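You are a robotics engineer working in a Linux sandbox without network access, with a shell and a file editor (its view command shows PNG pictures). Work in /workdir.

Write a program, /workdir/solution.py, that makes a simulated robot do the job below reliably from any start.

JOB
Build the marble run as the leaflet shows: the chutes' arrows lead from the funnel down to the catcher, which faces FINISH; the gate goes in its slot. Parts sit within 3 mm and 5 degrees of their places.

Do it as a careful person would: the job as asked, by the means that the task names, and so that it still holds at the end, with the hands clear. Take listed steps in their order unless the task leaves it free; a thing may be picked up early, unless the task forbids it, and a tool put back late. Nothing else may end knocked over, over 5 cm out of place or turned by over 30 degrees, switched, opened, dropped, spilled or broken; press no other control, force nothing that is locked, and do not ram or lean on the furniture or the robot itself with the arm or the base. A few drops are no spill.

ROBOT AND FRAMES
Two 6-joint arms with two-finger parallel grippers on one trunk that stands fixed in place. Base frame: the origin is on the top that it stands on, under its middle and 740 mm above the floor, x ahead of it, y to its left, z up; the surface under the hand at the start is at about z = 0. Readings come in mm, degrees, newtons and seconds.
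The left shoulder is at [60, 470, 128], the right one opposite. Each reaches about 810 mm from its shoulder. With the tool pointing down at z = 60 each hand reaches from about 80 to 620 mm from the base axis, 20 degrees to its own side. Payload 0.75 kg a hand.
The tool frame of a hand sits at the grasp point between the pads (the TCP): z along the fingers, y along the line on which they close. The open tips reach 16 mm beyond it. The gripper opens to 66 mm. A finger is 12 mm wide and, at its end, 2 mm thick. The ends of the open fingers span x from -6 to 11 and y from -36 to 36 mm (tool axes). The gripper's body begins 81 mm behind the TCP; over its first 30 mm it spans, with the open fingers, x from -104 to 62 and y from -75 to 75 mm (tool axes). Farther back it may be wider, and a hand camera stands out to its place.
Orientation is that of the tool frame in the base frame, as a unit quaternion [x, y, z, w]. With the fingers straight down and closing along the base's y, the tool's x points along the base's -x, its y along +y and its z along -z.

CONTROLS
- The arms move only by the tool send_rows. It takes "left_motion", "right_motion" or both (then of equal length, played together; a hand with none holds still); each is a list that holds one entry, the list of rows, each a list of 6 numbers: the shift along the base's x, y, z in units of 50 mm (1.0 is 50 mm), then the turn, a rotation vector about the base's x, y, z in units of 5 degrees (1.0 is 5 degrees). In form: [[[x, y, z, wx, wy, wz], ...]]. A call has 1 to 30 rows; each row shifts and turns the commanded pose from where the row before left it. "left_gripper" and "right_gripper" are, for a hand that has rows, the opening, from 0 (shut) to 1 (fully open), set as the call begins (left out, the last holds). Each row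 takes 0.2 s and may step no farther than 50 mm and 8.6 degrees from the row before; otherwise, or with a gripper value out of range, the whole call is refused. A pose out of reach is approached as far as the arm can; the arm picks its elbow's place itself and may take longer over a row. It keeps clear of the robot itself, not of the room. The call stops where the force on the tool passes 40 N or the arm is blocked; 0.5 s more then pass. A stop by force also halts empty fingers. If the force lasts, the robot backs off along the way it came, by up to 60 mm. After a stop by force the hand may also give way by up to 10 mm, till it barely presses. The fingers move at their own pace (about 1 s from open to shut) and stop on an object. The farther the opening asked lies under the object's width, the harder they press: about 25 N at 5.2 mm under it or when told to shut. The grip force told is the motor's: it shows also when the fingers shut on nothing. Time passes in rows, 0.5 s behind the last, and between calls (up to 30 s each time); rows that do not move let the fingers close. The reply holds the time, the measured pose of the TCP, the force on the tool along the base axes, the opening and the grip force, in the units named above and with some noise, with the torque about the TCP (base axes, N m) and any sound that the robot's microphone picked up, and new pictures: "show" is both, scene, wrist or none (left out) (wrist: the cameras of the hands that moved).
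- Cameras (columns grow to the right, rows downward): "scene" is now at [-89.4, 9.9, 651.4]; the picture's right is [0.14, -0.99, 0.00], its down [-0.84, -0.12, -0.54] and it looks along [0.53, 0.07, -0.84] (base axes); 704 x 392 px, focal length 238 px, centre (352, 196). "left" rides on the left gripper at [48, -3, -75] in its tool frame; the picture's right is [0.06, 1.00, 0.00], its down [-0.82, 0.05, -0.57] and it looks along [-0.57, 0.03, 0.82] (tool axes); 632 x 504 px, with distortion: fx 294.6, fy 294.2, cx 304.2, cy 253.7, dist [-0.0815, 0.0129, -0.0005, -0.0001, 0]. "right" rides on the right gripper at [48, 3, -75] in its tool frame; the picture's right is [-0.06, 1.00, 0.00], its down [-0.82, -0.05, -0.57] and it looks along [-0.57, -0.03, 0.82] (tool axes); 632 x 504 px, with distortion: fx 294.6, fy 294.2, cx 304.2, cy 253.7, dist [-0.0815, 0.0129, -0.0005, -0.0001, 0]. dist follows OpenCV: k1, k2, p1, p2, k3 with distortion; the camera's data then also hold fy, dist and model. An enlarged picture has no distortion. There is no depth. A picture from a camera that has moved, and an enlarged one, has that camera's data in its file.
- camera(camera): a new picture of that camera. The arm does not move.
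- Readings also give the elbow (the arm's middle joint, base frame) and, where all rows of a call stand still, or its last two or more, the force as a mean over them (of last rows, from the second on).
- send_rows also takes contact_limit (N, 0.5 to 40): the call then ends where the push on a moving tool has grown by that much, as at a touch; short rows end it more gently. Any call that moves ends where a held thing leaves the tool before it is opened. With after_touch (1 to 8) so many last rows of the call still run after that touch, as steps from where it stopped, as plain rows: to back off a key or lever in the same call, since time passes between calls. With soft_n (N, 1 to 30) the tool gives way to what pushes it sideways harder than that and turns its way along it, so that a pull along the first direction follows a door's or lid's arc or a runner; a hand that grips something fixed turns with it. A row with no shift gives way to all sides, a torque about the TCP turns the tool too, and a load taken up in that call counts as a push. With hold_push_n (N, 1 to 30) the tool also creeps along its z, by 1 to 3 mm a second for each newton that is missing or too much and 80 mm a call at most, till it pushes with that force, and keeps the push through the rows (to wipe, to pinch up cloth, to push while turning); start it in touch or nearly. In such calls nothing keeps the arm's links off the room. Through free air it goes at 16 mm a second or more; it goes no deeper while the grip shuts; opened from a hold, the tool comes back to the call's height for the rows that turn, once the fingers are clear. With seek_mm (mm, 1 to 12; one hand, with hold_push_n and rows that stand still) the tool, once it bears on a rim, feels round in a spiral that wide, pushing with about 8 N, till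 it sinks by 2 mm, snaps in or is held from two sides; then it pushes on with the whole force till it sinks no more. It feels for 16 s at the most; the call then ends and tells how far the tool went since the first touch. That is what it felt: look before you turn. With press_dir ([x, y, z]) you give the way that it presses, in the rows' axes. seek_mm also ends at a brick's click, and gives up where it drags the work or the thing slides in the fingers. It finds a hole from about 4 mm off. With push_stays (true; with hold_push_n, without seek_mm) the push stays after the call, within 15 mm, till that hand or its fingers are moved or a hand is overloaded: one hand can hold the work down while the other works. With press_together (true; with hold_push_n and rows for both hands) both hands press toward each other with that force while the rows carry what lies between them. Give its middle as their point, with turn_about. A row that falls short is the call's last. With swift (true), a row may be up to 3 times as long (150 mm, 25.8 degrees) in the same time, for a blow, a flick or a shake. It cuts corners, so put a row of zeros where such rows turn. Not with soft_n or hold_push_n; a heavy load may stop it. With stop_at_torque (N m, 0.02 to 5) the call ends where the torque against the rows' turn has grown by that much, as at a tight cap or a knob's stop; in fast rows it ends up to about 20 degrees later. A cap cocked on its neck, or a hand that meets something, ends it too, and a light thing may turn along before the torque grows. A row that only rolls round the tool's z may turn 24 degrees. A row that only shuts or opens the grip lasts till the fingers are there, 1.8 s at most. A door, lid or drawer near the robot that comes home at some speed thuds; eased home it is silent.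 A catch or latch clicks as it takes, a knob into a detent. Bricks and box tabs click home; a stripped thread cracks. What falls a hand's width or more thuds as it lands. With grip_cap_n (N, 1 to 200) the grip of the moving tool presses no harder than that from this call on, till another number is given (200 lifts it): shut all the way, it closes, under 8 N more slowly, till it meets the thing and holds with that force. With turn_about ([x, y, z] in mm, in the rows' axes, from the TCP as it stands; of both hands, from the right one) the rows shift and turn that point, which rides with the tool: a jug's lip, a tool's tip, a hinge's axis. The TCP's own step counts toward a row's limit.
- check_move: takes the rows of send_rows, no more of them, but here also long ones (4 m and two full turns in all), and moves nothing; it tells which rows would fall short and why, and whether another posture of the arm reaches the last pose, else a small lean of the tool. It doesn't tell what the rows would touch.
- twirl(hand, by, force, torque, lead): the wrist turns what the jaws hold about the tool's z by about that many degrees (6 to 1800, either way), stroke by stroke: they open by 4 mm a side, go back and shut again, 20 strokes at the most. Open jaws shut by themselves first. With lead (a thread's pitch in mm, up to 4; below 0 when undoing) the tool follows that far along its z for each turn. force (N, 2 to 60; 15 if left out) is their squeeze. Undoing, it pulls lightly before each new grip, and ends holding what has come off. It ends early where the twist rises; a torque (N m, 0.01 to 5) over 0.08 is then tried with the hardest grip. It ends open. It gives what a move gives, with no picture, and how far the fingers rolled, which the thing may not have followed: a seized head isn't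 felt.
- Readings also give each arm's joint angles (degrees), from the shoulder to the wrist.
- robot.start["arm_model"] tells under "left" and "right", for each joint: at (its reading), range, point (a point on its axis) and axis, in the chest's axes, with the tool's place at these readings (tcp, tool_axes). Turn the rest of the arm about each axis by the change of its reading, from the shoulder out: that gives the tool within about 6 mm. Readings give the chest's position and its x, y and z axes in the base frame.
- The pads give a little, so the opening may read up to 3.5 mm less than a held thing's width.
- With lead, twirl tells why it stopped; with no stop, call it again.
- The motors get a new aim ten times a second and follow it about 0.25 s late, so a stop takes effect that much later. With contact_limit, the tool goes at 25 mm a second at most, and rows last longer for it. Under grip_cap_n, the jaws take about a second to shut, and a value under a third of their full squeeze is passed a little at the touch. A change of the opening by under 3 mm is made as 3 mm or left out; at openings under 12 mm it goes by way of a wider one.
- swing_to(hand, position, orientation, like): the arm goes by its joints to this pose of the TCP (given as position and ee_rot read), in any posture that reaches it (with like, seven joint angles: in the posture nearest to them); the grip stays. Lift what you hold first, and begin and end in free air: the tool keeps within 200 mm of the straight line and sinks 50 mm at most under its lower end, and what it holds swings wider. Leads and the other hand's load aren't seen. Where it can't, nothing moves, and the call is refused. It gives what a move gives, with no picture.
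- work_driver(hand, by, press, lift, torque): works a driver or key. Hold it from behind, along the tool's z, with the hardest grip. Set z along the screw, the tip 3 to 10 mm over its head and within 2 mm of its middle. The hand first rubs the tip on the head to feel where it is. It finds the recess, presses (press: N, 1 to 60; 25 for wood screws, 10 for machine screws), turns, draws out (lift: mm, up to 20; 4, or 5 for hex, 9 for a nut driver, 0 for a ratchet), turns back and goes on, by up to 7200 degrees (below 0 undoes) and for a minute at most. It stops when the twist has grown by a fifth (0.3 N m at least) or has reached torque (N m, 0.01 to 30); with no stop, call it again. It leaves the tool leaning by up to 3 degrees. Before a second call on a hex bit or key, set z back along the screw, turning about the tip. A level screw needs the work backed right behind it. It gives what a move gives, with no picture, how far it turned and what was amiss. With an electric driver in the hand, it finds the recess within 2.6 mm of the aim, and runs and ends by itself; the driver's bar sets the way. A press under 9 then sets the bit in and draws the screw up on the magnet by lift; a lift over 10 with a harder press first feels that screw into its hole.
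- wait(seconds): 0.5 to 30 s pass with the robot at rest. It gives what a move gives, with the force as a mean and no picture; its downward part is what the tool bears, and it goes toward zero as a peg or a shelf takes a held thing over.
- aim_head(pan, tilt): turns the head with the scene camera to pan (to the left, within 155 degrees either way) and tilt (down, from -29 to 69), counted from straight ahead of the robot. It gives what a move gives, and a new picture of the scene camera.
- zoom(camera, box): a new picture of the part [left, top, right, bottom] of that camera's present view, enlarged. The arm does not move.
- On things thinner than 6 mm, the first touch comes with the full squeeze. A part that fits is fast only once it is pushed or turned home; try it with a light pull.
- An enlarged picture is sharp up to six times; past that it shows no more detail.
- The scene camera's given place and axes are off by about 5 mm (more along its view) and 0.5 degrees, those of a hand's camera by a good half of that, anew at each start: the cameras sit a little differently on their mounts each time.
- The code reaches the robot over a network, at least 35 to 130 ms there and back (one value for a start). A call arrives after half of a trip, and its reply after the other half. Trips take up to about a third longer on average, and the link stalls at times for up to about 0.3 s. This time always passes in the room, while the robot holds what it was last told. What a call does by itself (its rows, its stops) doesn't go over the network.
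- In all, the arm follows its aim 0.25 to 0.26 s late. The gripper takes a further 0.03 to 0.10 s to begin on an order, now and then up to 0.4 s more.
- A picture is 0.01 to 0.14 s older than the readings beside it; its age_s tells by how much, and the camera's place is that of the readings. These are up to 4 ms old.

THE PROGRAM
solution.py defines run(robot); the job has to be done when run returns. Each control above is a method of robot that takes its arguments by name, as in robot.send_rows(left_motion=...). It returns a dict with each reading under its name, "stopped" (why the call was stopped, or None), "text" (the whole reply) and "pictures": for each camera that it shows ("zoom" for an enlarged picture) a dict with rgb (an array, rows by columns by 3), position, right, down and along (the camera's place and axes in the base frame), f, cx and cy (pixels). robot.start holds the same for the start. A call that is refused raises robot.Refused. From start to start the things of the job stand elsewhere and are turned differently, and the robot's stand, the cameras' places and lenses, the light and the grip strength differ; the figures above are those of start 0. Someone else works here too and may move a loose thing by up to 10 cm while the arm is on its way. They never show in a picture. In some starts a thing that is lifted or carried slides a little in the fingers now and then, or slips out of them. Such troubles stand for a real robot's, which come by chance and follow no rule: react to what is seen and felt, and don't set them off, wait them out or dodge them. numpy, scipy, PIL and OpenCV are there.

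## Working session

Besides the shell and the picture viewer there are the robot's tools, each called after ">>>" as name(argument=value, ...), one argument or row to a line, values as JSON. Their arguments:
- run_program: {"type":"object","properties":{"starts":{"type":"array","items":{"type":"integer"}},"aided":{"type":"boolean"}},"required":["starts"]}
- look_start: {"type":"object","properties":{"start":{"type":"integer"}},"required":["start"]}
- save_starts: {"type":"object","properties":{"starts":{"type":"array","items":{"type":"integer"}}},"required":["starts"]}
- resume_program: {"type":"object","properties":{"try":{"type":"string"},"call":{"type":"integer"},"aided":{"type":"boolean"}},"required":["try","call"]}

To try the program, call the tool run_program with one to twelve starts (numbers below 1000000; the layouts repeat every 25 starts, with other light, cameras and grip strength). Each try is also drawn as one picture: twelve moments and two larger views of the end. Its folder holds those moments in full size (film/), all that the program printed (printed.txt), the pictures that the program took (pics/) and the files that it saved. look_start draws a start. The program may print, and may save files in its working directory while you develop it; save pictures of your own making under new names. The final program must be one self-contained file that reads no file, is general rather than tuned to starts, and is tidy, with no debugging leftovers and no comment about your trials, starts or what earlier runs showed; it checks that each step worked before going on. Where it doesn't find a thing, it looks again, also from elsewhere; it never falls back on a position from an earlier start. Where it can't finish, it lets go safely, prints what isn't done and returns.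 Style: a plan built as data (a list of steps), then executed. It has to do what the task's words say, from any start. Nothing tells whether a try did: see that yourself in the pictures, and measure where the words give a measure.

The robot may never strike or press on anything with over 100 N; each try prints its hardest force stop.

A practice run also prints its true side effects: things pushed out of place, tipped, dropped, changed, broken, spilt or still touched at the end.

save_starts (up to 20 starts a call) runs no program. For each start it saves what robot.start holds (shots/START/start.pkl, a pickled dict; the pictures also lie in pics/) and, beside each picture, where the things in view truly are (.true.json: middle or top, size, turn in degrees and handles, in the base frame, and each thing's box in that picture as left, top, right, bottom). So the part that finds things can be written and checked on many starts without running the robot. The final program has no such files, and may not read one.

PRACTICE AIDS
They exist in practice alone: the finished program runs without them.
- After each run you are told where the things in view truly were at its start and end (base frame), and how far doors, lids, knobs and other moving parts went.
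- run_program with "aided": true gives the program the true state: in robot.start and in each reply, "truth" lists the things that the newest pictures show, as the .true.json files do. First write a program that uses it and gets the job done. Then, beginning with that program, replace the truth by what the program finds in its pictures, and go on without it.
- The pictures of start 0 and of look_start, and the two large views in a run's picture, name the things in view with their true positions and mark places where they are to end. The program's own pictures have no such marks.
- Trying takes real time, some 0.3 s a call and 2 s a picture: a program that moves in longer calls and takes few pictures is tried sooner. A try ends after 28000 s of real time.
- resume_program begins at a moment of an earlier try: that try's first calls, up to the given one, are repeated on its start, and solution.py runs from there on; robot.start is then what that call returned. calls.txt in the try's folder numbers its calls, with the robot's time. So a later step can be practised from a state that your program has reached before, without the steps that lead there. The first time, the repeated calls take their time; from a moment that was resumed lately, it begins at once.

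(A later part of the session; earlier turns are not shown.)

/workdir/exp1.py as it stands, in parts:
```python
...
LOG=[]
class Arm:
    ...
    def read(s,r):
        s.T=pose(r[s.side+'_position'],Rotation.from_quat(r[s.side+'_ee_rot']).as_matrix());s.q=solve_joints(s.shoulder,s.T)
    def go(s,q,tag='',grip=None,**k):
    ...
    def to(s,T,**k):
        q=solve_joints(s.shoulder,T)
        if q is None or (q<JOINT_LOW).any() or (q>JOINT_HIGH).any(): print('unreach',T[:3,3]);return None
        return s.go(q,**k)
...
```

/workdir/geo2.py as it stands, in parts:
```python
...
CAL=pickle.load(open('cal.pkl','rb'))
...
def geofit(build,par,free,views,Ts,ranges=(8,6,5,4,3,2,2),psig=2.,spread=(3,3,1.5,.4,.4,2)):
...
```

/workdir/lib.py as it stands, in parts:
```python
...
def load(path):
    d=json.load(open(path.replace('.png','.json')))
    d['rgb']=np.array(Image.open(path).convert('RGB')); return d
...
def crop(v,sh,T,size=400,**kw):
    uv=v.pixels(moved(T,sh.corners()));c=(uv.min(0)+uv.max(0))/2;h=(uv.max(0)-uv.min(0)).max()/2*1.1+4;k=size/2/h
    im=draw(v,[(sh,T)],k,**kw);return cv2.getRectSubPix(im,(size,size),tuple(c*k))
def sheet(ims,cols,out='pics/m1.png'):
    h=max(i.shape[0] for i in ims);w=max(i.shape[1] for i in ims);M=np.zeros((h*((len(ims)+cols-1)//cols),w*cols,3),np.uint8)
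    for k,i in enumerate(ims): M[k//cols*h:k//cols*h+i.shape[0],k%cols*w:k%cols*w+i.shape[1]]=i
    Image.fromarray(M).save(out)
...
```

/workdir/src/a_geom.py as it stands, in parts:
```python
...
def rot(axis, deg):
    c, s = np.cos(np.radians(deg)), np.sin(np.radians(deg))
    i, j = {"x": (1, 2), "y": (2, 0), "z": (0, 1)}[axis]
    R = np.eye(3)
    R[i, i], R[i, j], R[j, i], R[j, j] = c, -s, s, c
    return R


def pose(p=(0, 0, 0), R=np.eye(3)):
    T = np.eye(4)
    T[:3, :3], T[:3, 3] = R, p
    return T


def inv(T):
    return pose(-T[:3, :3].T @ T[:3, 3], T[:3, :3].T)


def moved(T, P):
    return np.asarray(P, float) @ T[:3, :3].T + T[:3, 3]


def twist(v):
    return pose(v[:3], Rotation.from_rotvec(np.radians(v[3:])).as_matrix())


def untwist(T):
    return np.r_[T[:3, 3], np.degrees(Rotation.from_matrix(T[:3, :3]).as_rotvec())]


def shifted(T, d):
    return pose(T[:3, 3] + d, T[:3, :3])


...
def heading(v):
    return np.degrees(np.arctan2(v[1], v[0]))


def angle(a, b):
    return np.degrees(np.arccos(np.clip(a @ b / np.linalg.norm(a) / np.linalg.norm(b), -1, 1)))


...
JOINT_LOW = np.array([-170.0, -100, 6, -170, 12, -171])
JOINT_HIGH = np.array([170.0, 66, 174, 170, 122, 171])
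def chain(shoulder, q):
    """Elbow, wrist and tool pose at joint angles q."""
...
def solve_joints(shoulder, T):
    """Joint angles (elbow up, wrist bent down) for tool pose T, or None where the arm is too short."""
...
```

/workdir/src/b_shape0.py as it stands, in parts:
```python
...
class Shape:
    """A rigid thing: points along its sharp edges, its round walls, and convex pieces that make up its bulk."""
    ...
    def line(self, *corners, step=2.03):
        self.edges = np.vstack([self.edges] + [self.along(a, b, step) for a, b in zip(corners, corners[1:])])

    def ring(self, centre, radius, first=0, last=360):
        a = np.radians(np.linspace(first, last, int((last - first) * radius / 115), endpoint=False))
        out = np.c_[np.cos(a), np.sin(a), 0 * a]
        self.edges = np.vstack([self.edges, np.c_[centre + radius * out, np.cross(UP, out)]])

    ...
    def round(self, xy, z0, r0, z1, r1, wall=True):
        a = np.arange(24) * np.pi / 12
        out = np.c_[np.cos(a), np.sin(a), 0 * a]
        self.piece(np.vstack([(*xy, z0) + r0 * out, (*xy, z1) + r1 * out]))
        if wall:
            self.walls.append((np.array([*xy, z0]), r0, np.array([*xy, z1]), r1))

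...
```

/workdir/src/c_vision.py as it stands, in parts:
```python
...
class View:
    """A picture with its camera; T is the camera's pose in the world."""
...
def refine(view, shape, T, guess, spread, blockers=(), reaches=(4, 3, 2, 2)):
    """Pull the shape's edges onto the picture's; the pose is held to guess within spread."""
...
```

View /workdir/pics/m1.png

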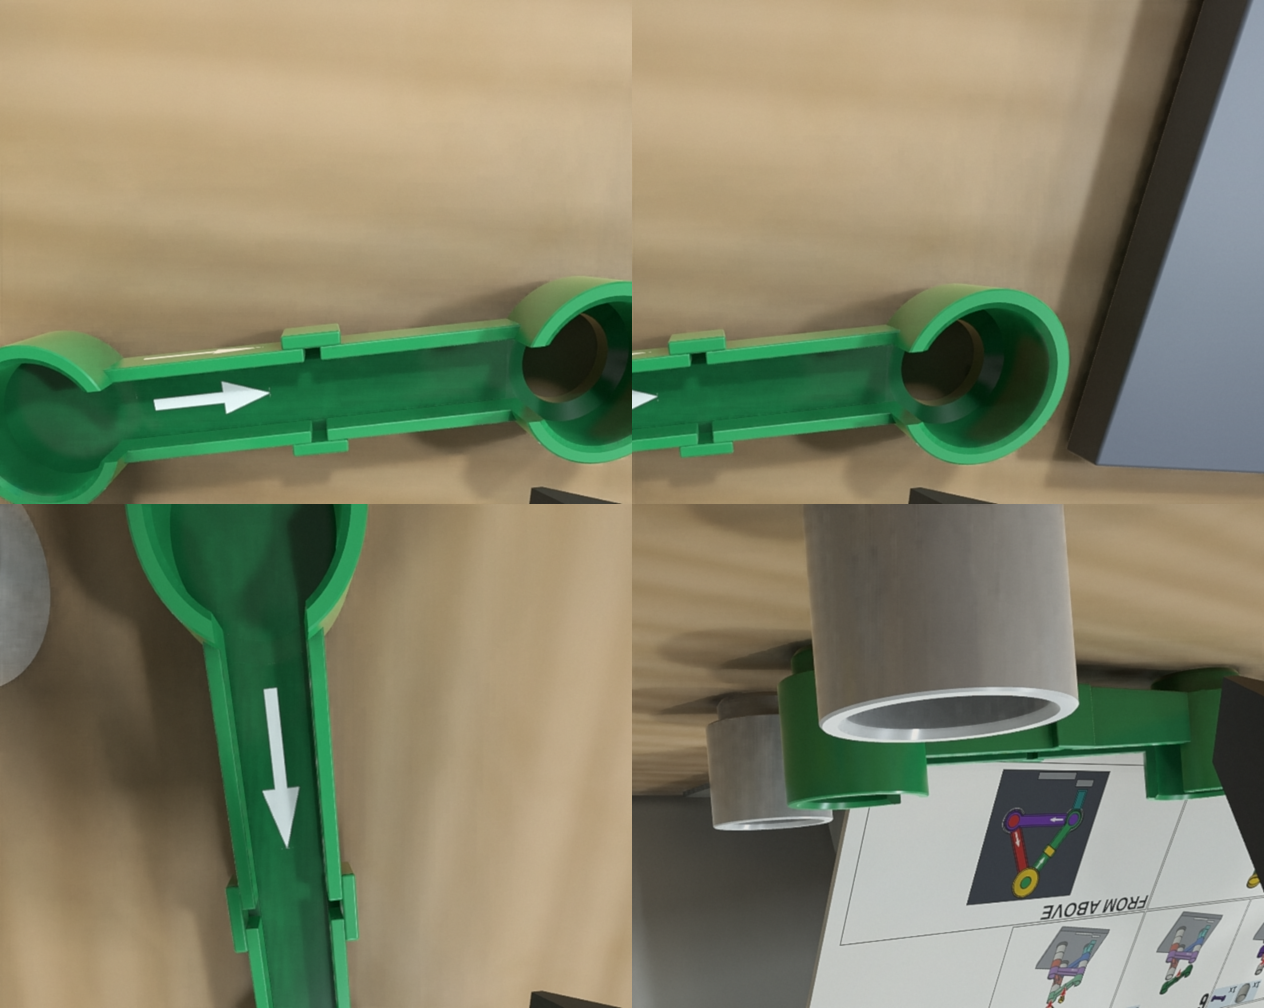

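View /workdir/pics/m2.png

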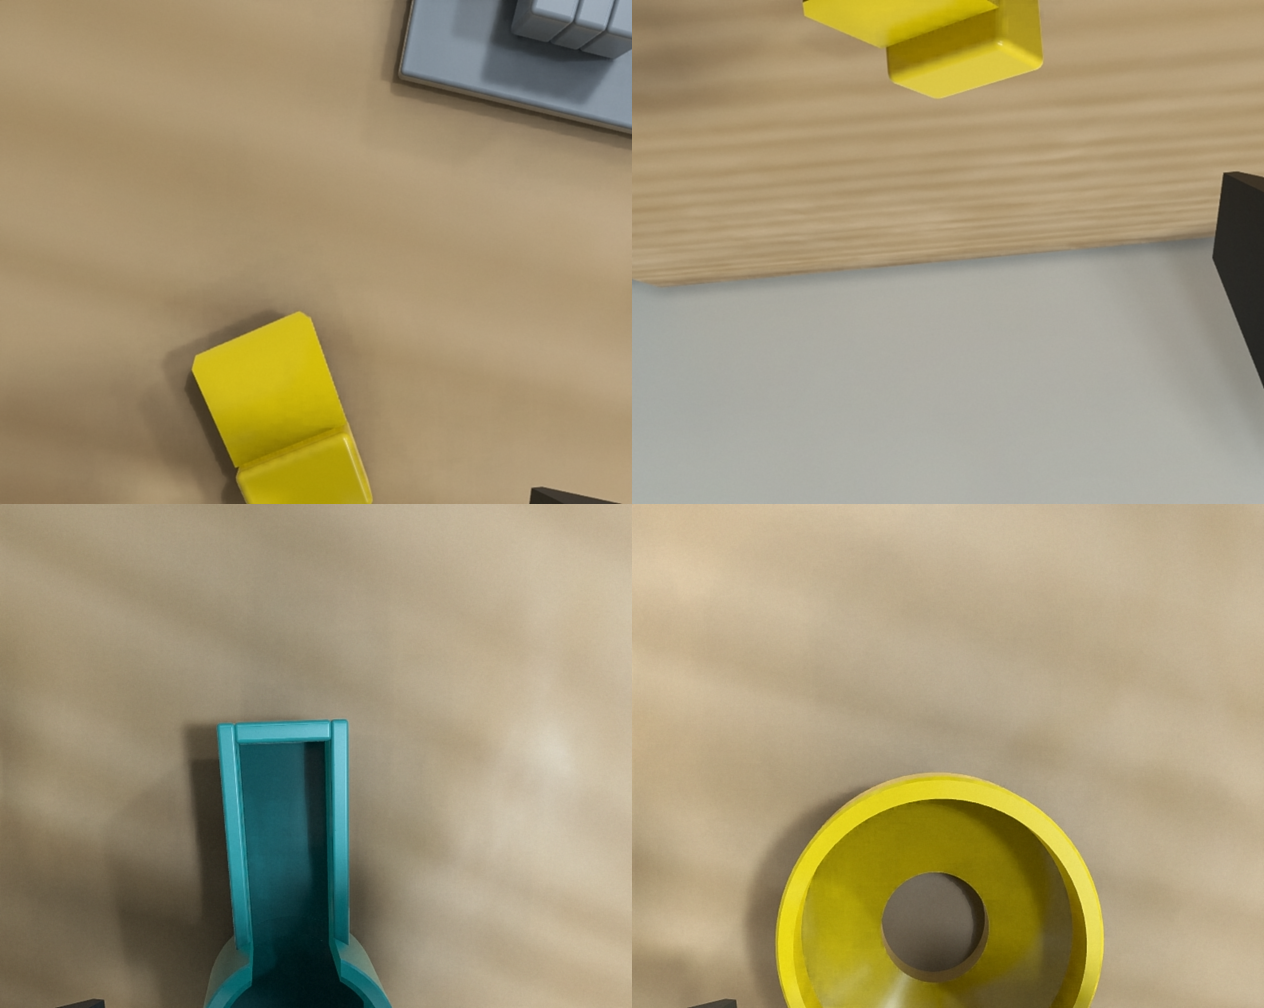

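```bash
cd /workdir && python3 - <<'E'
from geo2 import *
for k,v in CAL.items(): print(k,v[0],np.round(v[2],2)); 
print(CAL[14,'left'][1],CAL[14,'right'][1])
t=json.load(open(glob.glob('shots/14/pics/*scene*.true.json')[0] if glob.glob('shots/14/pics/*scene*.true.json') else glob.glob('shots/14/*scene*.true.json')[0]))
for x in (t if isinstance(t,list) else t.get('things',t)): print(x)
E
cat tab.py; python3 tab.py | head -60
```

```text
(14, 'left') [ 60. 470. 128.] [-1.16  0.49  0.07  3.92 -0.89  1.64 -4.56  0.56 -2.25  0.05 -0.02  0.06 -1.6  -3.41 -0.3  -0.07 -0.32]
(14, 'right') [  60. -470.  128.] [-0.22 -0.03  0.21  0.55  0.03  1.43  4.04  1.28 -0.36  0.23  0.25  0.14  1.5  -0.1   0.75  0.13 -0.05]
(4, 'left') [ 60. 470. 128.] [-0.14  0.    0.15  0.55  1.59 -2.93 -1.11  2.14  5.88  0.09  0.06  0.01  7.03 -0.3  -1.46  0.08 -0.03]
(4, 'right') [  60. -470.  128.] [-0.17 -0.06 -0.03  0.81 -0.61  2.49  2.75 -1.28 -0.89  0.01 -0.17 -0.11 -1.53 -1.06  1.46  0.23  0.16]
(3, 'left') [ 60. 470. 128.] [ 0.21  0.32 -0.45 -0.48  2.39 -3.77  0.87 -1.57  5.82 -0.26 -0.02 -0.08  6.43 -0.06  0.35 -0.16  0.1 ]
(3, 'right') [  60. -470.  128.] [-0.58  0.05  0.01  1.95 -1.56  3.11 -1.79  0.69 -3.   -0.18 -0.11  0.   -4.52 -1.38  1.66  0.11 -0.03]
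[[  0.06  -0.82  -0.57  47.7 ]
 [  1.     0.05   0.03  -1.67]
 [  0.    -0.57   0.82 -75.77]
 [  0.     0.     0.     1.  ]] [[ -0.06  -0.82  -0.57  47.65]
 [  1.    -0.05  -0.04   1.48]
 [  0.    -0.58   0.82 -74.4 ]
 [  0.     0.     0.     1.  ]]
{'name': 'tower column', 'centre': [296.0, -256.0, 20.0], 'size': [38.0, 38.0, 40.0], 'yaw': 81.0, 'tilt': 0, 'foot_top_z': [0.0, 40.0], 'box': [465, 148, 487, 169]}
{'name': 'tower column', 'centre': [455.0, -200.0, 20.0], 'size': [38.0, 38.0, 40.0], 'yaw': 14.0, 'tilt': 0, 'foot_top_z': [0.0, 40.0], 'box': [438, 94, 456, 114]}
{'name': 'tower column', 'centre': [208.0, -126.0, 20.0], 'size': [38.0, 38.0, 40.0], 'yaw': -79.0, 'tilt': 0, 'foot_top_z': [0.0, 40.0], 'box': [412, 179, 431, 200]}
{'name': 'tower column', 'centre': [259.0, 451.0, 20.0], 'size': [38.0, 38.0, 40.0], 'yaw': -94.0, 'tilt': 0, 'foot_top_z': [0.0, 40.0], 'box': [164, 148, 187, 168]}
{'name': 'tower column', 'centre': [413.0, 287.0, 20.0], 'size': [38.0, 38.0, 40.0], 'yaw': -76.0, 'tilt': 0, 'foot_top_z': [0.0, 40.0], 'box': [247, 99, 266, 120]}
{'name': 'marble chute', 'centre': [183.0, 257.0, 20.0], 'size': [168.0, 38.0, 40.0], 'yaw': 167.0, 'tilt': 0, 'foot_top_z': [0.0, 40.0], 'box': [226, 156, 271, 228]}
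{'name': 'marble chute', 'centre': [71.0, -273.0, 20.0], 'size': [168.0, 38.0, 40.0], 'yaw': 113.0, 'tilt': 0, 'foot_top_z': [0.0, 40.0], 'box': [456, 232, 538, 275]}
{'name': 'marble chute', 'centre': [401.0, 398.0, 20.0], 'size': [168.0, 38.0, 40.0], 'yaw': 149.0, 'tilt': 0, 'foot_top_z': [0.0, 40.0], 'box': [183, 85, 240, 139]}
{'name': 'marble chute', 'centre': [387.0, -142.0, 20.0], 'size': [168.0, 38.0, 40.0], 'yaw': 98.0, 'tilt': 0, 'foot_top_z': [0.0, 40.0], 'box': [391, 113, 461, 137]}
{'name': 'marble catcher', 'centre': [235.0, 564.0, 20.0], 'size': [72.0, 38.0, 40.0], 'yaw': -159.0, 'tilt': 0, 'foot_top_z': [0.0, 40.0], 'box': [113, 148, 138, 181]}
{'name': 'start funnel', 'centre': [402.0, 541.0, 16.0], 'size': [57.0, 57.0, 32.0], 'yaw': 103.0, 'tilt': 0, 'foot_top_z': [0.0, 32.0], 'box': [145, 98, 170, 119]}
{'name': 'start gate', 'centre': [379.0, -375.0, 7.0], 'size': [14.0, 21.0, 33.0], 'yaw': 31.0, 'tilt': 90, 'foot_top_z': [0.0, 14.0], 'box': [510, 128, 526, 142]}
{'name': 'gate rest', 'centre': [305.0, -345.0, 8.0], 'size': [44.0, 44.0, 15.0], 'yaw': -90.0, 'tilt': 0, 'foot_top_z': [0.0, 15.0], 'box': [499, 153, 520, 170]}
{'name': 'crank handle', 'centre': [335.0, 675.0, 13.0], 'size': [17.0, 17.0, 26.0], 'yaw': -90.0, 'tilt': 0, 'foot_top_z': [0.0, 26.0], 'box': [94, 125, 108, 136]}
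{'name': 'thumb nut', 'centre': [255.0, 685.0, 7.0], 'size': [29.0, 26.0, 14.0], 'yaw': -90.0, 'tilt': 0, 'foot_top_z': [0.0, 14.0], 'box': [77, 152, 93, 165]}
{'name': 'marble run board', 'centre': [285.0, 80.0, 16.0], 'size': [230.0, 230.0, 31.0], 'yaw': -90.0, 'tilt': 0, 'foot_top_z': [0.0, 31.0], 'box': [277, 116, 382, 206]}
import json,glob,pickle
import numpy as np
for s in range(25):
    t=json.load(open(f'shots/{s}/pics/000_scene.true.json'))['things']
    d=pickle.load(open(f'shots/{s}/start.pkl','rb'))
    print('==',s,'L',d['left_position'],'R',d['right_position'],'head',d['head pan, tilt'],'cam',d['scene']['position'] if 'scene' in d else d['pictures']['scene']['position'], d['pictures']['scene']['f'], 'sh', d['arm_model']['left']['point'][1],d['chest position'])
    print('   '+' | '.join(f"{x['name'].split()[-1]} {int(x['centre'][0])},{int(x['centre'][1])},{int(x['centre'][2])} y{int(x['yaw'])}"+(f" t{x['tilt']}" if x['tilt'] else '') for x in t))
== 0 L [356.0, 220.5, 217.2] R [345.6, -78.0, 216.3] head [8.0, 57.6] cam [-89.4   9.9 651.4] 237.8 sh [60.0, 470.0, 0.0] [0.1, -0.1, 127.9]
   column 65,-96,20 y-37 | column 355,-368,20 y-68 | column 453,-132,20 y96 | column 249,216,20 y168 | column 54,186,20 y-160 | chute 509,296,20 y-178 | chute 370,-233,20 y-101 | chute 589,427,20 y83 | chute 533,-359,20 y-102 | catcher 273,313,20 y65 | funnel 217,481,16 y-163 | gate 471,-371,7 y110 t90 | board 335,30,16 y-90 | leaflet 592,-6,133 y-89 | rest 451,-339,8 y-120
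== 1 L [290.1, -2.5, 215.0] R [353.0, -409.9, 302.4] head [-10.0, 51.6] cam [-83.5 -13.6 659.3] 289.8 sh [60.0, 470.0, 0.0] [-0.1, -0.1, 128.1]
   column 166,-375,20 y64 | column 476,-562,20 y-34 | column 400,-542,20 y163 | column 441,-84,20 y-44 | column 105,-201,20 y-97 | chute 359,173,20 y81 | chute 308,-432,20 y81 | chute 378,12,20 y6 | chute 386,-393,20 y82 | catcher 168,15,20 y95 | funnel 256,188,16 y-159 | gate 231,-437,7 y-143 t90 | board 285,-170,16 y-90 | rest 305,-595,8 y-90 | leaflet 582,-182,133 y-90
== 2 L [284.6, 211.5, 308.3] R [336.2, -110.9, 240.1] head [-2.3, 68.1] cam [-102.    -2.4  639.5] 310.9 sh [60.0, 470.0, 0.0] [0.0, 0.2, 127.8]
   column 229,-151,20 y-97 | column 144,-144,20 y151 | column 431,-320,20 y-82 | column 352,489,20 y8 | column 433,556,20 y-161 | chute 110,109,20 y165 | chute 259,-409,20 y-68 | chute 454,356,20 y-102 | chute 367,-208,20 y-24 | catcher 196,232,20 y-38 | funnel 246,367,16 y-7 | gate 295,-126,7 y25 t90 | board 335,30,16 y-90 | leaflet 622,30,133 y-87 | rest 355,-395,8 y-90
== 3 L [369.5, 196.6, 218.1] R [319.9, -151.5, 240.8] head [2.8, 62.9] cam [-95.1   3.1 645.1] 277.2 sh [60.0, 470.0, 0.0] [-0.1, -0.2, 128.0]
   column 320,-252,20 y-173 | column 390,-185,20 y85 | column 63,-324,20 y165 | column 351,411,20 y136 | column 239,413,20 y-88 | chute 230,164,20 y148 | chute 225,-312,20 y107 | chute 450,292,20 y27 | chute 417,-375,20 y-26 | catcher 261,304,20 y121 | funnel 145,281,16 y59 | gate 20,-207,7 y-167 t90 | board 235,-70,16 y-90 | leaflet 527,-45,133 y-89 | handle 285,525,13 y-90 | rest 255,-495,8 y-90
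== 4 L [290.1, 13.2, 215.3] R [283.9, -212.2, 314.7] head [-0.6, 50.0] cam [-80.7  -0.8 661.5] 240.4 sh [60.0, 470.0, 0.0] [0.1, -0.3, 127.9]
   column 419,-474,20 y-111 | column 277,-245,20 y168 | column 206,-332,20 y6 | column 242,394,20 y-43 | column 144,-11,20 y75 | chute 349,166,20 y-90 | chute 196,-477,20 y94 | chute 533,278,20 y53 | chute 401,-331,20 y76 | catcher 198,211,20 y-11 | funnel 405,370,16 y-77 | gate 638,-347,7 y91 t90 | board 335,-70,16 y-90 | leaflet 573,-64,133 y-91 | rest 355,-495,8 y-90
== 5 L [348.1, 65.1, 216.3] R [356.8, -307.5, 283.4] head [6.5, 62.1] cam [-94.5   7.4 646.1] 325.8 sh [60.0, 470.0, 0.0] [0.1, -0.1, 128.1]
   column 474,-233,20 y46 | column 214,-387,20 y26 | column 557,-497,20 y33 | column 250,99,20 y34 | column 140,343,20 y-119 | chute 342,231,20 y-87 | chute 338,-328,20 y122 | chute 525,193,20 y122 | chute 518,-401,20 y-24 | catcher 162,88,20 y169 | funnel 333,448,16 y7 | gate 168,-242,7 y167 t90 | board 335,-70,16 y-90 | rest 355,-495,8 y-90 | leaflet 631,-121,133 y-90
== 6 L [339.3, 102.1, 216.2] R [355.9, -220.6, 217.2] head [5.0, 59.3] cam [-91.1   6.1 649.3] 295.3 sh [60.0, 470.0, 0.0] [-0.1, 0.2, 128.1]
   column 364,-241,20 y40 | column 204,-187,20 y-75 | column 263,-449,20 y85 | column 292,-137,20 y-20 | column 96,191,20 y133 | chute 322,289,20 y179 | chute 149,-288,20 y24 | chute 381,438,20 y-96 | chute 404,-500,20 y-155 | catcher 235,459,20 y-119 | funnel 541,449,16 y78 | gate 503,-193,7 y178 t90 | board 335,30,16 y-90 | rest 355,-395,8 y-90 | leaflet 587,168,133 y-86
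== 7 L [395.6, 469.7, 204.1] R [395.7, -470.6, 204.2] head [-27.3, 62.3] cam [-101.7  -30.1  645.9] 311.9 sh [60.0, 470.0, 0.0] [-0.0, -0.0, 127.9]
   column 188,-333,20 y131 | column 124,-583,20 y-169 | column 344,-523,20 y-14 | column 543,107,20 y-78 | column 429,228,20 y-168 | chute 179,189,20 y-122 | chute 377,-377,20 y161 | chute 356,119,20 y-153 | chute 487,-541,20 y70 | catcher 106,-41,20 y-42 | funnel 437,5,16 y31 | gate 247,-422,7 y-27 t90 | handle 385,425,13 y-90 | pointer 415,493,5 y-90 | spacer 335,500,6 y-90 | nut 305,435,7 y-90
== 8 L [377.3, 180.6, 216.7] R [329.8, -127.9, 237.0] head [7.0, 60.6] cam [-92.8   8.1 647.8] 306.0 sh [60.0, 470.0, 0.0] [0.2, 0.0, 128.0]
   column 518,-271,20 y142 | column 276,-247,20 y173 | column 519,-362,20 y-169 | column 159,74,20 y-95 | column 438,492,20 y-162 | chute 401,185,20 y178 | chute 274,-172,20 y5 | chute 524,329,20 y92 | chute 417,-228,20 y83 | catcher 413,346,20 y67 | funnel 267,324,16 y171 | gate 148,-296,7 y-69 t90 | board 335,30,16 y-90 | leaflet 624,14,133 y-88 | rest 355,-395,8 y-90
== 9 L [317.6, 157.2, 246.3] R [325.7, -139.3, 253.3] head [-1.1, 62.8] cam [-95.1  -1.3 645.2] 308.6 sh [60.0, 470.0, 0.0] [0.0, -0.0, 128.0]
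   column 259,-210,20 y50 | column 450,-422,20 y59 | column 340,-537,20 y89 | column 307,228,20 y-107 | column 124,67,20 y-55 | chute 257,375,20 y4 | chute 78,-283,20 y-132 | chute 416,305,20 y-88 | chute 440,-225,20 y62 | catcher 192,270,20 y70 | funnel 470,516,16 y-74 | gate 289,-140,7 y-171 t90 | board 335,30,16 y-90 | rest 355,-395,8 y-90 | leaflet 629,30,133 y-90
== 10 L [318.2, 271.5, 246.2] R [346.1, -76.2, 215.6] head [3.0, 58.5] cam [-89.8   3.6 650.3] 286.4 sh [60.0, 470.0, 0.0] [-0.1, 0.1, 128.1]
   column 284,-152,20 y-28 | column 494,-387,20 y114 | column 305,-233,20 y84 | column 361,433,20 y34 | column 224,427,20 y-155 | chute 139,198,20 y-84 | chute 414,-216,20 y83 | chute 275,296,20 y-108 | chute 244,-334,20 y177 | catcher 568,402,20 y-55 | funnel 399,512,16 y21 | gate 78,-104,7 y112 t90 | board 335,30,16 y-90 | leaflet 582,40,133 y-92 | rest 355,-395,8 y-90 | handle 385,625,13 y-90
== 11 L [341.8, 95.4, 245.6] R [365.7, -202.8, 218.0] head [-2.1, 60.0] cam [-91.6  -2.5 648.5] 282.5 sh [60.0, 470.0, 0.0] [0.1, 0.0, 128.1]
   column 395,-220,20 y3 | column 208,-285,20 y-59 | column 500,-489,20 y-39 | column 197,103,20 y157 | column 260,121,20 y-11 | chute 145,291,20 y4 | chute 244,-467,20 y-76 | chute 444,184,20 y30 | chute 407,-354,20 y-59 | catcher 242,403,20 y147 | funnel 361,365,16 y-149 | gate 301,-280,7 y-171 t90 | board 335,-70,16 y-90 | leaflet 601,-115,133 y-95 | rest 355,-495,8 y-90
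== 12 L [327.9, 135.9, 217.2] R [265.9, -115.7, 218.0] head [-3.2, 59.6] cam [-91.3  -3.9 649. ] 244.4 sh [60.0, 470.0, 0.0] [-0.1, 0.1, 128.0]
   column 247,-378,20 y146 | column 107,-123,20 y-125 | column 332,-230,20 y80 | column 127,325,20 y161 | column 334,169,20 y104 | chute 316,92,20 y179 | chute 343,-359,20 y-96 | chute 540,200,20 y-5 | chute 437,-319,20 y88 | catcher 327,419,20 y17 | funnel 295,250,16 y-101 | gate 593,-441,7 y-71 t90 | board 335,-70,16 y-90 | leaflet 616,-81,133 y-93 | rest 355,-495,8 y-90
== 13 L [325.6, 140.2, 216.7] R [395.9, -470.7, 211.7] head [-4.0, 66.5] cam [-99.9  -4.2 641.2] 249.6 sh [60.0, 470.0, 0.0] [0.1, 0.1, 128.1]
   column 87,-183,20 y-88 | column -41,-388,20 y157 | column 88,-258,20 y-126 | column 371,233,20 y-140 | column -89,160,20 y108 | chute 118,220,20 y-113 | chute 187,-296,20 y94 | chute 280,205,20 y-88 | chute 340,-377,20 y-31 | catcher 136,349,20 y-174 | funnel 310,444,16 y-31 | gate 261,-225,7 y-15 t90 | leaflet 454,-74,133 y-82 | rest 205,-445,8 y-90 | board 185,-20,16 y-90
== 14 L [324.1, 407.1, 261.8] R [395.6, -470.2, 204.4] head [3.9, 65.9] cam [-99.1   4.2 641.9] 303.6 sh [60.0, 470.0, 0.0] [-0.0, -0.0, 128.0]
   column 296,-256,20 y81 | column 455,-200,20 y14 | column 208,-126,20 y-79 | column 259,451,20 y-94 | column 413,287,20 y-76 | chute 183,257,20 y167 | chute 71,-273,20 y113 | chute 401,398,20 y149 | chute 387,-142,20 y98 | catcher 235,564,20 y-159 | funnel 402,541,16 y103 | gate 379,-375,7 y31 t90 | rest 305,-345,8 y-90 | handle 335,675,13 y-90 | nut 255,685,7 y-90 | board 285,80,16 y-90
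== 15 L [373.5, 468.2, 315.8] R [395.6, -469.6, 204.3] head [-7.9, 56.3] cam [-88.  -10.  653.1] 251.6 sh [60.0, 470.0, 0.0] [-0.1, -0.0, 128.0]
   column 133,33,20 y171 | column 425,-524,20 y-75 | column 209,-287,20 y-117 | column 230,430,20 y48 | column 272,161,20 y128 | chute 386,259,20 y14 | chute 222,-203,20 y178 | chute 540,422,20 y-42 | chute 434,-250,20 y84 | catcher 151,288,20 y-129 | funnel 406,145,16 y-174 | gate 276,-272,7 y-173 t90 | rest 355,-445,8 y-90 | handle 385,575,13 y-90 | nut 305,585,7 y-90 | pointer 415,643,5 y-90
== 16 L [341.0, 97.6, 216.5] R [287.7, -206.7, 314.8] head [5.0, 50.2] cam [-81.3   6.8 661.1] 250.9 sh [60.0, 470.0, 0.0] [0.1, 0.0, 128.0]
   column 174,-377,20 y-138 | column 355,-381,20 y113 | column 398,-277,20 y4 | column 352,287,20 y77 | column 375,187,20 y97 | chute 274,165,20 y59 | chute 262,-357,20 y97 | chute 475,311,20 y-95 | chute 406,-553,20 y77 | catcher 111,256,20 y-78 | funnel 233,328,16 y-153 | gate 166,-307,7 y-121 t90 | board 285,-70,16 y-90 | leaflet 567,-80,133 y-94 | rest 305,-495,8 y-90
== 17 L [378.2, 180.3, 216.3] R [279.1, -78.9, 255.8] head [3.3, 56.4] cam [-87.6   4.1 652.9] 270.2 sh [60.0, 470.0, 0.0] [-0.1, 0.2, 128.1]
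   column 122,-217,20 y-179 | column 243,-313,20 y118 | column 510,-470,20 y-43 | column 540,398,20 y-176 | column 135,303,20 y89 | chute 339,217,20 y-88 | chute 342,-296,20 y60 | chute 424,267,20 y-80 | chute 471,-338,20 y-90 | catcher 269,355,20 y-85 | funnel 207,238,16 y84 | gate 385,-171,7 y120 t90 | board 335,-20,16 y-90 | leaflet 628,-36,133 y-91 | rest 355,-445,8 y-90 | handle 385,575,13 y-90
== 18 L [308.3, 175.0, 253.2] R [344.8, -79.3, 215.5] head [-6.5, 51.7] cam [-82.9  -8.8 659.1] 317.1 sh [60.0, 470.0, 0.0] [-0.0, -0.0, 127.9]
   column 485,2,20 y-94 | column 134,-286,20 y-83 | column 490,-57,20 y87 | column 155,197,20 y-76 | column 381,220,20 y82 | chute 248,301,20 y-87 | chute 533,-293,20 y-74 | chute 456,319,20 y79 | chute 377,-200,20 y125 | catcher 347,423,20 y-79 | funnel 477,473,16 y-91 | gate 256,-413,7 y-60 t90 | board 335,30,16 y-90 | leaflet 632,34,133 y-90 | rest 355,-395,8 y-90
== 19 L [311.7, 279.2, 298.8] R [346.4, -72.6, 216.8] head [-0.4, 53.4] cam [-8.420e+01 -6.000e-01  6.568e+02] 258.9 sh [60.0, 470.0, 0.0] [0.1, -0.1, 128.0]
   column 87,-138,20 y96 | column 116,-244,20 y121 | column 420,-362,20 y167 | column 365,485,20 y99 | column 245,208,20 y-27 | chute 306,359,20 y-32 | chute 312,-273,20 y114 | chute 436,308,20 y-86 | chute 425,-197,20 y-96 | catcher 363,238,20 y-66 | funnel 140,117,16 y51 | gate 495,-120,7 y54 t90 | board 335,30,16 y-90 | leaflet 629,30,133 y-90 | rest 355,-395,8 y-90
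== 20 L [360.1, 213.6, 217.4] R [275.5, -89.6, 262.8] head [-3.8, 63.6] cam [-96.2  -4.3 644.3] 300.7 sh [60.0, 470.0, 0.0] [-0.1, -0.1, 127.9]
   column 316,-234,20 y-74 | column 109,-311,20 y-147 | column 182,-216,20 y-53 | column 516,225,20 y82 | column 66,198,20 y21 | chute 181,290,20 y-19 | chute 4,-151,20 y-102 | chute 364,349,20 y-71 | chute 442,-422,20 y-146 | catcher 220,384,20 y-7 | funnel 252,167,16 y-6 | gate 235,-386,7 y71 t90 | board 285,-20,16 y-90 | leaflet 555,-64,133 y-92 | handle 335,575,13 y-90 | nut 255,585,7 y-90
== 21 L [278.5, 80.9, 274.1] R [325.5, -263.5, 251.5] head [-3.6, 59.0] cam [-90.5  -4.4 649.7] 306.3 sh [60.0, 470.0, 0.0] [-0.1, 0.2, 128.0]
   column 280,-226,20 y-171 | column 448,-236,20 y-63 | column 85,-337,20 y128 | column 200,140,20 y82 | column 130,-40,20 y-143 | chute 329,178,20 y-110 | chute 360,-289,20 y99 | chute 548,233,20 y150 | chute 498,-379,20 y36 | catcher 110,205,20 y170 | funnel 227,345,16 y100 | gate 181,-234,7 y-111 t90 | board 335,-70,16 y-90 | rest 355,-495,8 y-90 | leaflet 629,-70,133 y-90
== 22 L [339.3, 101.4, 216.2] R [319.8, -152.4, 270.4] head [-2.1, 60.7] cam [-92.4  -2.6 647.7] 293.2 sh [60.0, 470.0, 0.0] [-0.0, 0.0, 128.1]
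   column 107,-162,20 y-81 | column 334,-450,20 y119 | column 478,-370,20 y118 | column 220,196,20 y134 | column 194,60,20 y-101 | chute 406,342,20 y176 | chute 404,-349,20 y85 | chute 361,226,20 y-11 | chute 201,-329,20 y7 | catcher 210,314,20 y3 | funnel 386,130,16 y-47 | gate 222,-442,7 y33 t90 | board 335,-120,16 y-90 | leaflet 629,-120,133 y-90 | handle 385,475,13 y-90 | nut 305,485,7 y-90
== 23 L [340.6, 98.7, 248.8] R [320.3, -151.2, 260.5] head [0.3, 60.7] cam [-9.240e+01  3.000e-01  6.476e+02] 318.9 sh [60.0, 470.0, 0.0] [0.0, -0.0, 127.9]
   column 169,-79,20 y-154 | column 270,-452,20 y-128 | column 266,-138,20 y-24 | column 485,176,20 y89 | column 475,355,20 y-2 | chute 260,325,20 y164 | chute 411,-229,20 y85 | chute 403,252,20 y-85 | chute 569,-370,20 y-13 | catcher 115,55,20 y-178 | funnel 263,467,16 y37 | gate 229,-300,7 y8 t90 | board 335,30,16 y-90 | leaflet 629,30,133 y-90 | rest 355,-395,8 y-90
== 24 L [376.1, 277.8, 242.2] R [346.8, -71.4, 216.1] head [16.8, 57.3] cam [-91.5  20.6 651.9] 244.1 sh [60.0, 470.0, 0.0] [-0.1, -0.0, 127.9]
   column 102,-22,20 y-117 | column 133,-334,20 y-103 | column 126,-138,20 y-135 | column 482,203,20 y-108 | column 343,434,20 y165 | chute 356,264,20 y99 | chute 344,-245,20 y113 | chute 255,563,20 y172 | chute 563,-391,20 y-119 | catcher 237,284,20 y-13 | funnel 47,266,16 y-81 | gate 425,-278,7 y88 t90 | board 335,30,16 y-90 | leaflet 629,30,133 y-90 | rest 355,-395,8 y-90 | handle 385,625,13 y-90
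```

```bash
cd /workdir && python3 - <<'E'
import pickle,numpy as np
CAL=pickle.load(open('cal.pkl','rb'))
cal={h:[CAL[14,h][1].tolist(),CAL[14,h][2].tolist()] for h in ('left','right')}
src=open('exp1.py').read().split('def run(robot):')[0]
src+=f"CAL={cal}\n"+'''
def run(robot):
    rng=np.random.default_rng(1)
    arms={h:Arm(robot,h) for h in ('left','right')}
    park={h:np.array([sg*60,-30,100,0,100,0.]) for h,sg in (('left',1),('right',-1))}
    for h,a in arms.items():
        a.to(shifted(a.T,[0,0,60]));a.go(park[h])
    r=robot.aim_head(pan=0,tilt=45);robot.zoom(camera='scene',box=[200,20,500,190])
    parts={'right':[('gate',(379,-375,7),25),('green',(387,-142,20),95),('column',(296,-256,20),32)],'left':[('catcher',(235,564,20),48),('funnel',(402,541,16),40),('blue',(183,257,20),95)]}
    for h,a in arms.items():
        X,x=np.array(CAL[h][0]),np.array(CAL[h][1])
        cam=lambda q:twist(np.r_[x[12:17],0])@chain(a.shoulder,q+x[:6])[2]@X@twist(x[6:12])
        for name,B,rad in parts[h]:
            B=np.array(B,float);used=[]
            q=park[h].copy();q[0]=heading(B-a.shoulder);a.go(q)
            for n in range(8):
                best=None
                for t in range(3000):
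                    R=rot('z',rng.uniform(-180,180))@rot('y',-rng.uniform(0,50))@rot('y',180)@rot('z',rng.uniform(-180,180))
                    look=R@np.array([-.68,0,.73]);c=B-look*rng.uniform(150,190)*(1.3 if rad>60 else 1);T=pose(c-R@[48,0,-75],R)
                    q=solve_joints(a.shoulder,T)
                    if q is None or (q<JOINT_LOW).any() or (q>JOINT_HIGH).any() or q[2]<35 or T[2,3]<85 or abs(q[5]-a.q[5])>150 or abs(q[3])>80 or look[2]>-.3 or T[0,3]<150: continue
                    P=moved(T,[(xx,yy,zz) for xx in (-104,62) for yy in (-75,75) for zz in (-81,-200)])
                    if P[:,2].min()<70 or (P[:,0].max()>420 and P[:,1].max()>-150 and P[:,1].min()<320) or P[:,0].max()>640 or np.linalg.norm(T[:2,3]-a.shoulder[:2])<170: continue
                    s=min([angle(look,u) for u in used],default=1)
                    if best is None or s>best[0]: best=s,q,look
                if best is None: continue
                used.append(best[2]);q=best[1]
                a.to(shifted(a.T,[0,0,50])) if n else None
                qu=solve_joints(a.shoulder,shifted(chain(a.shoulder,q)[2],[0,0,50]))
                if qu is not None: a.go(np.clip(qu,JOINT_LOW,JOINT_HIGH))
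                a.go(q)
                C=cam(a.q);p=moved(inv(C),B);xy=p[:2]/p[2];uv=xy*(1-.08*xy@xy)*294.6+(304,254);w=rad*294.6/p[2]*1.15
                try:
                    r=robot.zoom(camera=h,box=[int(max(0,uv[0]-w*1.25)),int(max(0,uv[1]-w)),int(min(632,uv[0]+w*1.25)),int(min(504,uv[1]+w))])
                    LOG.append(dict(name=name,side=h,C=C,pic=r['pictures']['zoom']))
                except robot.Refused as e: print(e)
            q=park[h].copy();q[0]=a.q[0];a.to(shifted(a.T,[0,0,50]));a.go(q)
        a.go(park[h])
    pickle.dump([l for l in LOG if 'pic' in l],open('log.pkl','wb'))
'''
open('exp2.py','w').write(src)
E
cat src/a_geom.py exp2.py > solution.py
```

```text
(no output)
```

>>> run_program(
  starts=[14],
)

```text
start 14: the program ran to its end; ended at 387 s after 212 calls; force stops 0; side effects: none; picture: runs/010_start14/film.png
truly, at the start (base frame, mm): tower column middle [296.0, -256.0, 20.0], turned 81.0 degrees; tower column middle [455.0, -200.0, 20.0], turned 14.0 degrees; tower column middle [208.0, -126.0, 20.0], turned -79.0 degrees; tower column middle [259.0, 451.0, 20.0], turned -94.0 degrees; tower column middle [413.0, 287.0, 20.0], turned -76.0 degrees; marble chute middle [183.0, 257.0, 20.0], turned 167.0 degrees; marble chute middle [71.0, -273.0, 20.0], turned 113.0 degrees; marble chute middle [401.0, 398.0, 20.0], turned 149.0 degrees; marble chute middle [387.0, -142.0, 20.0], turned 98.0 degrees; marble catcher middle [235.0, 564.0, 20.0], turned -159.0 degrees; start funnel middle [402.0, 541.0, 16.0], turned 103.0 degrees; start gate middle [379.0, -375.0, 7.0], turned 31.0 degrees; gate rest middle [305.0, -345.0, 8.0], turned -90.0 degrees; crank handle middle [335.0, 675.0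, 13.0], turned -90.0 degrees; thumb nut middle [255.0, 685.0, 7.0], turned -90.0 degrees; marble run board middle [285.0, 80.0, 16.0], turned -90.0 degrees
truly, at the end (base frame, mm): tower column middle [296.0, -256.0, 20.0], turned 81.0 degrees; tower column middle [455.0, -200.0, 20.0], turned 14.0 degrees; tower column middle [208.0, -126.0, 20.0], turned -79.0 degrees; tower column middle [259.0, 451.0, 20.0], turned -94.0 degrees; tower column middle [413.0, 287.0, 20.0], turned -76.0 degrees; marble chute middle [183.0, 257.0, 20.0], turned 167.0 degrees; marble chute middle [71.0, -273.0, 20.0], turned 113.0 degrees; marble chute middle [401.0, 398.0, 20.0], turned 149.0 degrees; marble chute middle [387.0, -142.0, 20.0], turned 98.0 degrees; marble catcher middle [235.0, 564.0, 20.0], turned -159.0 degrees; start funnel middle [402.0, 541.0, 16.0], turned 103.0 degrees; start gate middle [379.0, -375.0, 7.0], turned 31.0 degrees; medium spacer middle [225.0, 750.0, 12.0], turned -90.0 degrees; thumb nut middle [255.0, 685.0, 7.0], turned -90.0 degrees; short spacer middle [285.0, 750.0, 6.0], turned -90.0 degrees; crank handle middle [335.0, 675.0, 13.0], turned -90.0 degrees
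```

```bash
cd /workdir && cat runs/010_start14/printed.txt && cat > geo3.py <<'E'
from geo2 import *
L=pickle.load(open('runs/010_start14/log.pkl','rb'))
def views(name):
    out=[]
    for l in L:
        if l['name']==name:
            v=View(l['pic']);v.T=calT(v,l['side']);out.append(v)
    return out
def calT(v,side):
    sh,X,x=CAL[14,side]
    # the zoom camera has the same axes as the hand camera
    q=solve_joints(sh,v.told@inv(X));return twist(np.r_[x[12:17],0])@chain(sh,q+x[:6])[2]@X@twist(x[6:12])
E
python3 - <<'E'
from geo3 import *
print([(l['name'],l['pic']['rgb'].shape,round(l['pic']['f'])) for l in L])
sheet([cv2.resize(v.rgb,None,fx=.6,fy=.6,interpolation=cv2.INTER_AREA) for n in ('gate','catcher') for v in views(n)],4)
E
```

```text
[('catcher', (504, 632, 3), 791), ('catcher', (504, 632, 3), 875), ('catcher', (504, 632, 3), 825), ('catcher', (504, 632, 3), 835), ('catcher', (504, 632, 3), 835), ('catcher', (504, 632, 3), 882), ('catcher', (504, 632, 3), 792), ('catcher', (504, 632, 3), 848), ('funnel', (504, 632, 3), 1018), ('funnel', (504, 632, 3), 1048), ('funnel', (504, 632, 3), 1017), ('funnel', (504, 632, 3), 972), ('funnel', (504, 632, 3), 1009), ('funnel', (504, 632, 3), 977), ('funnel', (504, 632, 3), 971), ('funnel', (504, 632, 3), 951), ('blue', (504, 632, 3), 506), ('blue', (504, 632, 3), 492), ('blue', (504, 632, 3), 539), ('blue', (504, 632, 3), 494), ('blue', (504, 632, 3), 488), ('blue', (504, 632, 3), 459), ('blue', (504, 632, 3), 485), ('blue', (504, 632, 3), 534), ('gate', (504, 632, 3), 1547), ('gate', (504, 632, 3), 1618), ('gate', (504, 632, 3), 1633), ('gate', (504, 632, 3), 1633), ('gate', (504, 632, 3), 1578), ('gate', (504, 632, 3), 1635), ('gate', (504, 632, 3), 1633), ('gate', (504, 632, 3), 1581), ('green', (504, 632, 3),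 493), ('green', (504, 632, 3), 540), ('green', (504, 632, 3), 489), ('green', (504, 632, 3), 471), ('green', (504, 632, 3), 507), ('green', (504, 632, 3), 535), ('green', (504, 632, 3), 406), ('green', (504, 632, 3), 475), ('column', (504, 632, 3), 1252), ('column', (504, 632, 3), 1264), ('column', (504, 632, 3), 1201), ('column', (504, 632, 3), 1286), ('column', (504, 632, 3), 1252), ('column', (504, 632, 3), 1263), ('column', (504, 632, 3), 1200), ('column', (504, 632, 3), 1151)]
```

View /workdir/pics/m1.png

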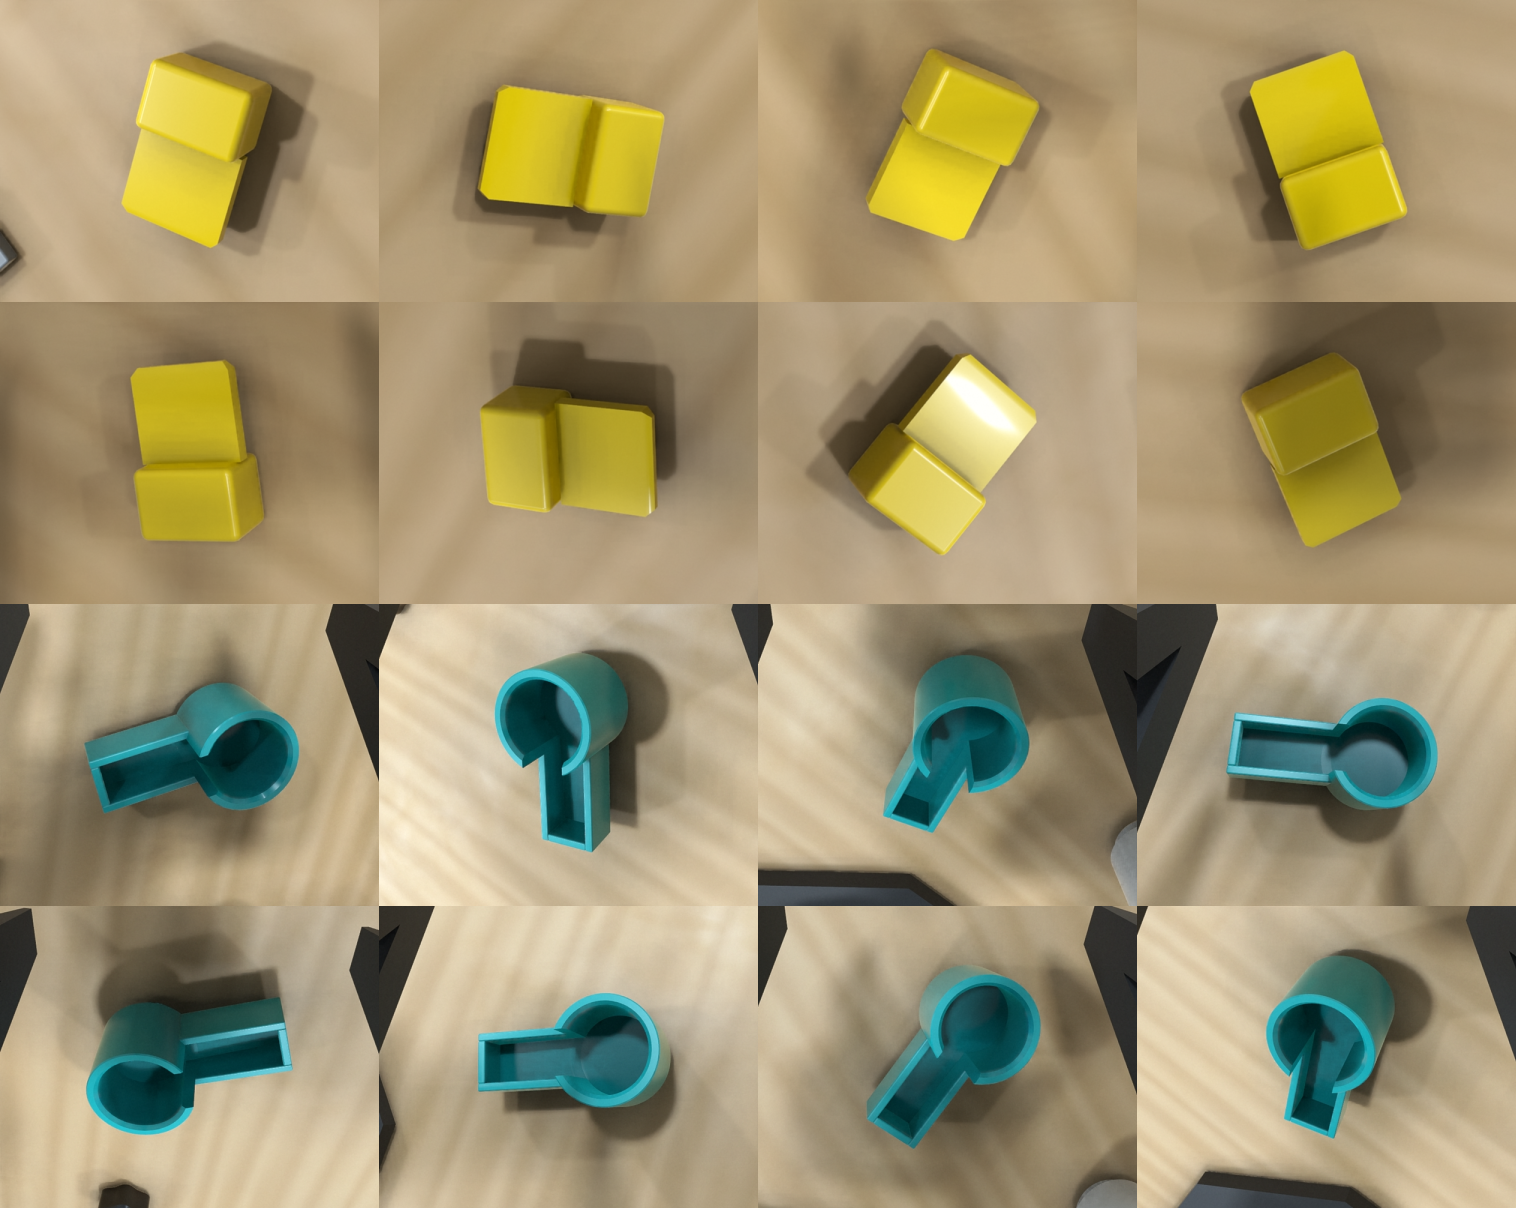

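```bash
cd /workdir && cat >> geo3.py <<'E'
def gate(hx=7,hy=10.5,z1=19,z2=33,bt=1.3,bw=10,c=1.5,r=.6):
    s=Shape();s.box((-hx,-hy,z1),(hx,hy,z2));s.box((-bt,-bw,c),(bt,bw,z1))
    a,b=hx-r/3,hy-r/3
    for z in (z1+r/3,z2-r/3):
        for sg in (-1,1):
            s.line((-a+1,sg*b,z),(a-1,sg*b,z),step=1.13);s.line((sg*a,-b+1,z),(sg*a,b-1,z),step=1.13)
    for sx in (-1,1):
        for sy in (-1,1):
            s.line((sx*a,sy*b,z1+1),(sx*a,sy*b,z2-1),step=1.13);s.line((sx*bt,sy*bw,c+.5),(sx*bt,sy*bw,z1),step=1.13)
        s.line((sx*.5,-bw+c,0),(sx*.5,bw-c,0),step=1.13)
    return s
def catcher(ri=16.3,zb=8,ro=19,hw=10,hi=7.5,h=22,b=8,x1=53,x2=50.5,rs=15):
    s=Shape();s.round((0,0),zb,ro,40,ro);s.round((0,0),1.5,rs,zb,rs)
    s.ring((0,0,40),ro,30,333);s.ring((0,0,40),ri,34,330);s.ring((0,0,zb),ro,40,323)
    s.box((16,-hw,b),(x1,hw,h))
    s.line((18,hw,h),(x1,hw,h),(x1,-hw,h),(18,-hw,h));s.line((18,hi,h),(x2,hi,h),(x2,-hi,h),(18,-hi,h));s.line((18,hw,b),(x1,hw,b),(x1,-hw,b),(18,-hw,b))
    return s
import inspect
def defaults(f): return {k:p.default for k,p in inspect.signature(f).parameters.items()}
def go(name,build,free,T,par={},**k):
    vs=views(name);par={**defaults(build),**par};S=build(**par)
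    Ts=[refine(v,S,T,T,(2,2,1.5,.4,.4,2),reaches=(14,10,8,6,4,3)).T for v in vs]
    m=np.median([untwist(inv(T)@t) for t in Ts],0);print(name,'median off',m)
    Ts=[T@twist(m)]*len(vs)
    par,Ts=geofit(build,par,free,vs,Ts,spread=(.5,.5,.4,.3,.3,.3),**k);print(np.array([untwist(inv(T)@t) for t in Ts]).mean(0),np.array([untwist(inv(T)@t) for t in Ts]).std(0))
    return [crop(v,build(**par),t,380) for v,t in zip(vs,Ts)]
E
python3 - <<'E'
from geo3 import *
best=None
vs=views('gate')
for yaw in (31,121,211,301):
    T=pose((379,-375,7),rot('z',yaw)@rot('y',-90))@pose((0,0,-16.5))
    print(yaw,[round(refine(v,gate(),T,T,(2,2,1.5,.4,.4,2),reaches=(14,10,8,6,4,3)).match,2) for v in vs])
E
```

```text
31 [np.float64(0.32), np.float64(0.29), np.float64(0.28), np.float64(0.56), np.float64(0.33), np.float64(0.41), np.float64(0.35), np.float64(0.37)]
121 [np.float64(0.09), np.float64(0.07), np.float64(0.04), np.float64(0.04), np.float64(0.02), np.float64(0.07), np.float64(0.15), np.float64(0.08)]
211 [np.float64(0.34), np.float64(0.64), np.float64(0.54), np.float64(0.69), np.float64(0.58), np.float64(0.31), np.float64(0.47), np.float64(0.59)]
301 [np.float64(0.14), np.float64(0.07), np.float64(0.1), np.float64(0.1), np.float64(0.07), np.float64(0.12), np.float64(0.22), np.float64(0.05)]
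```

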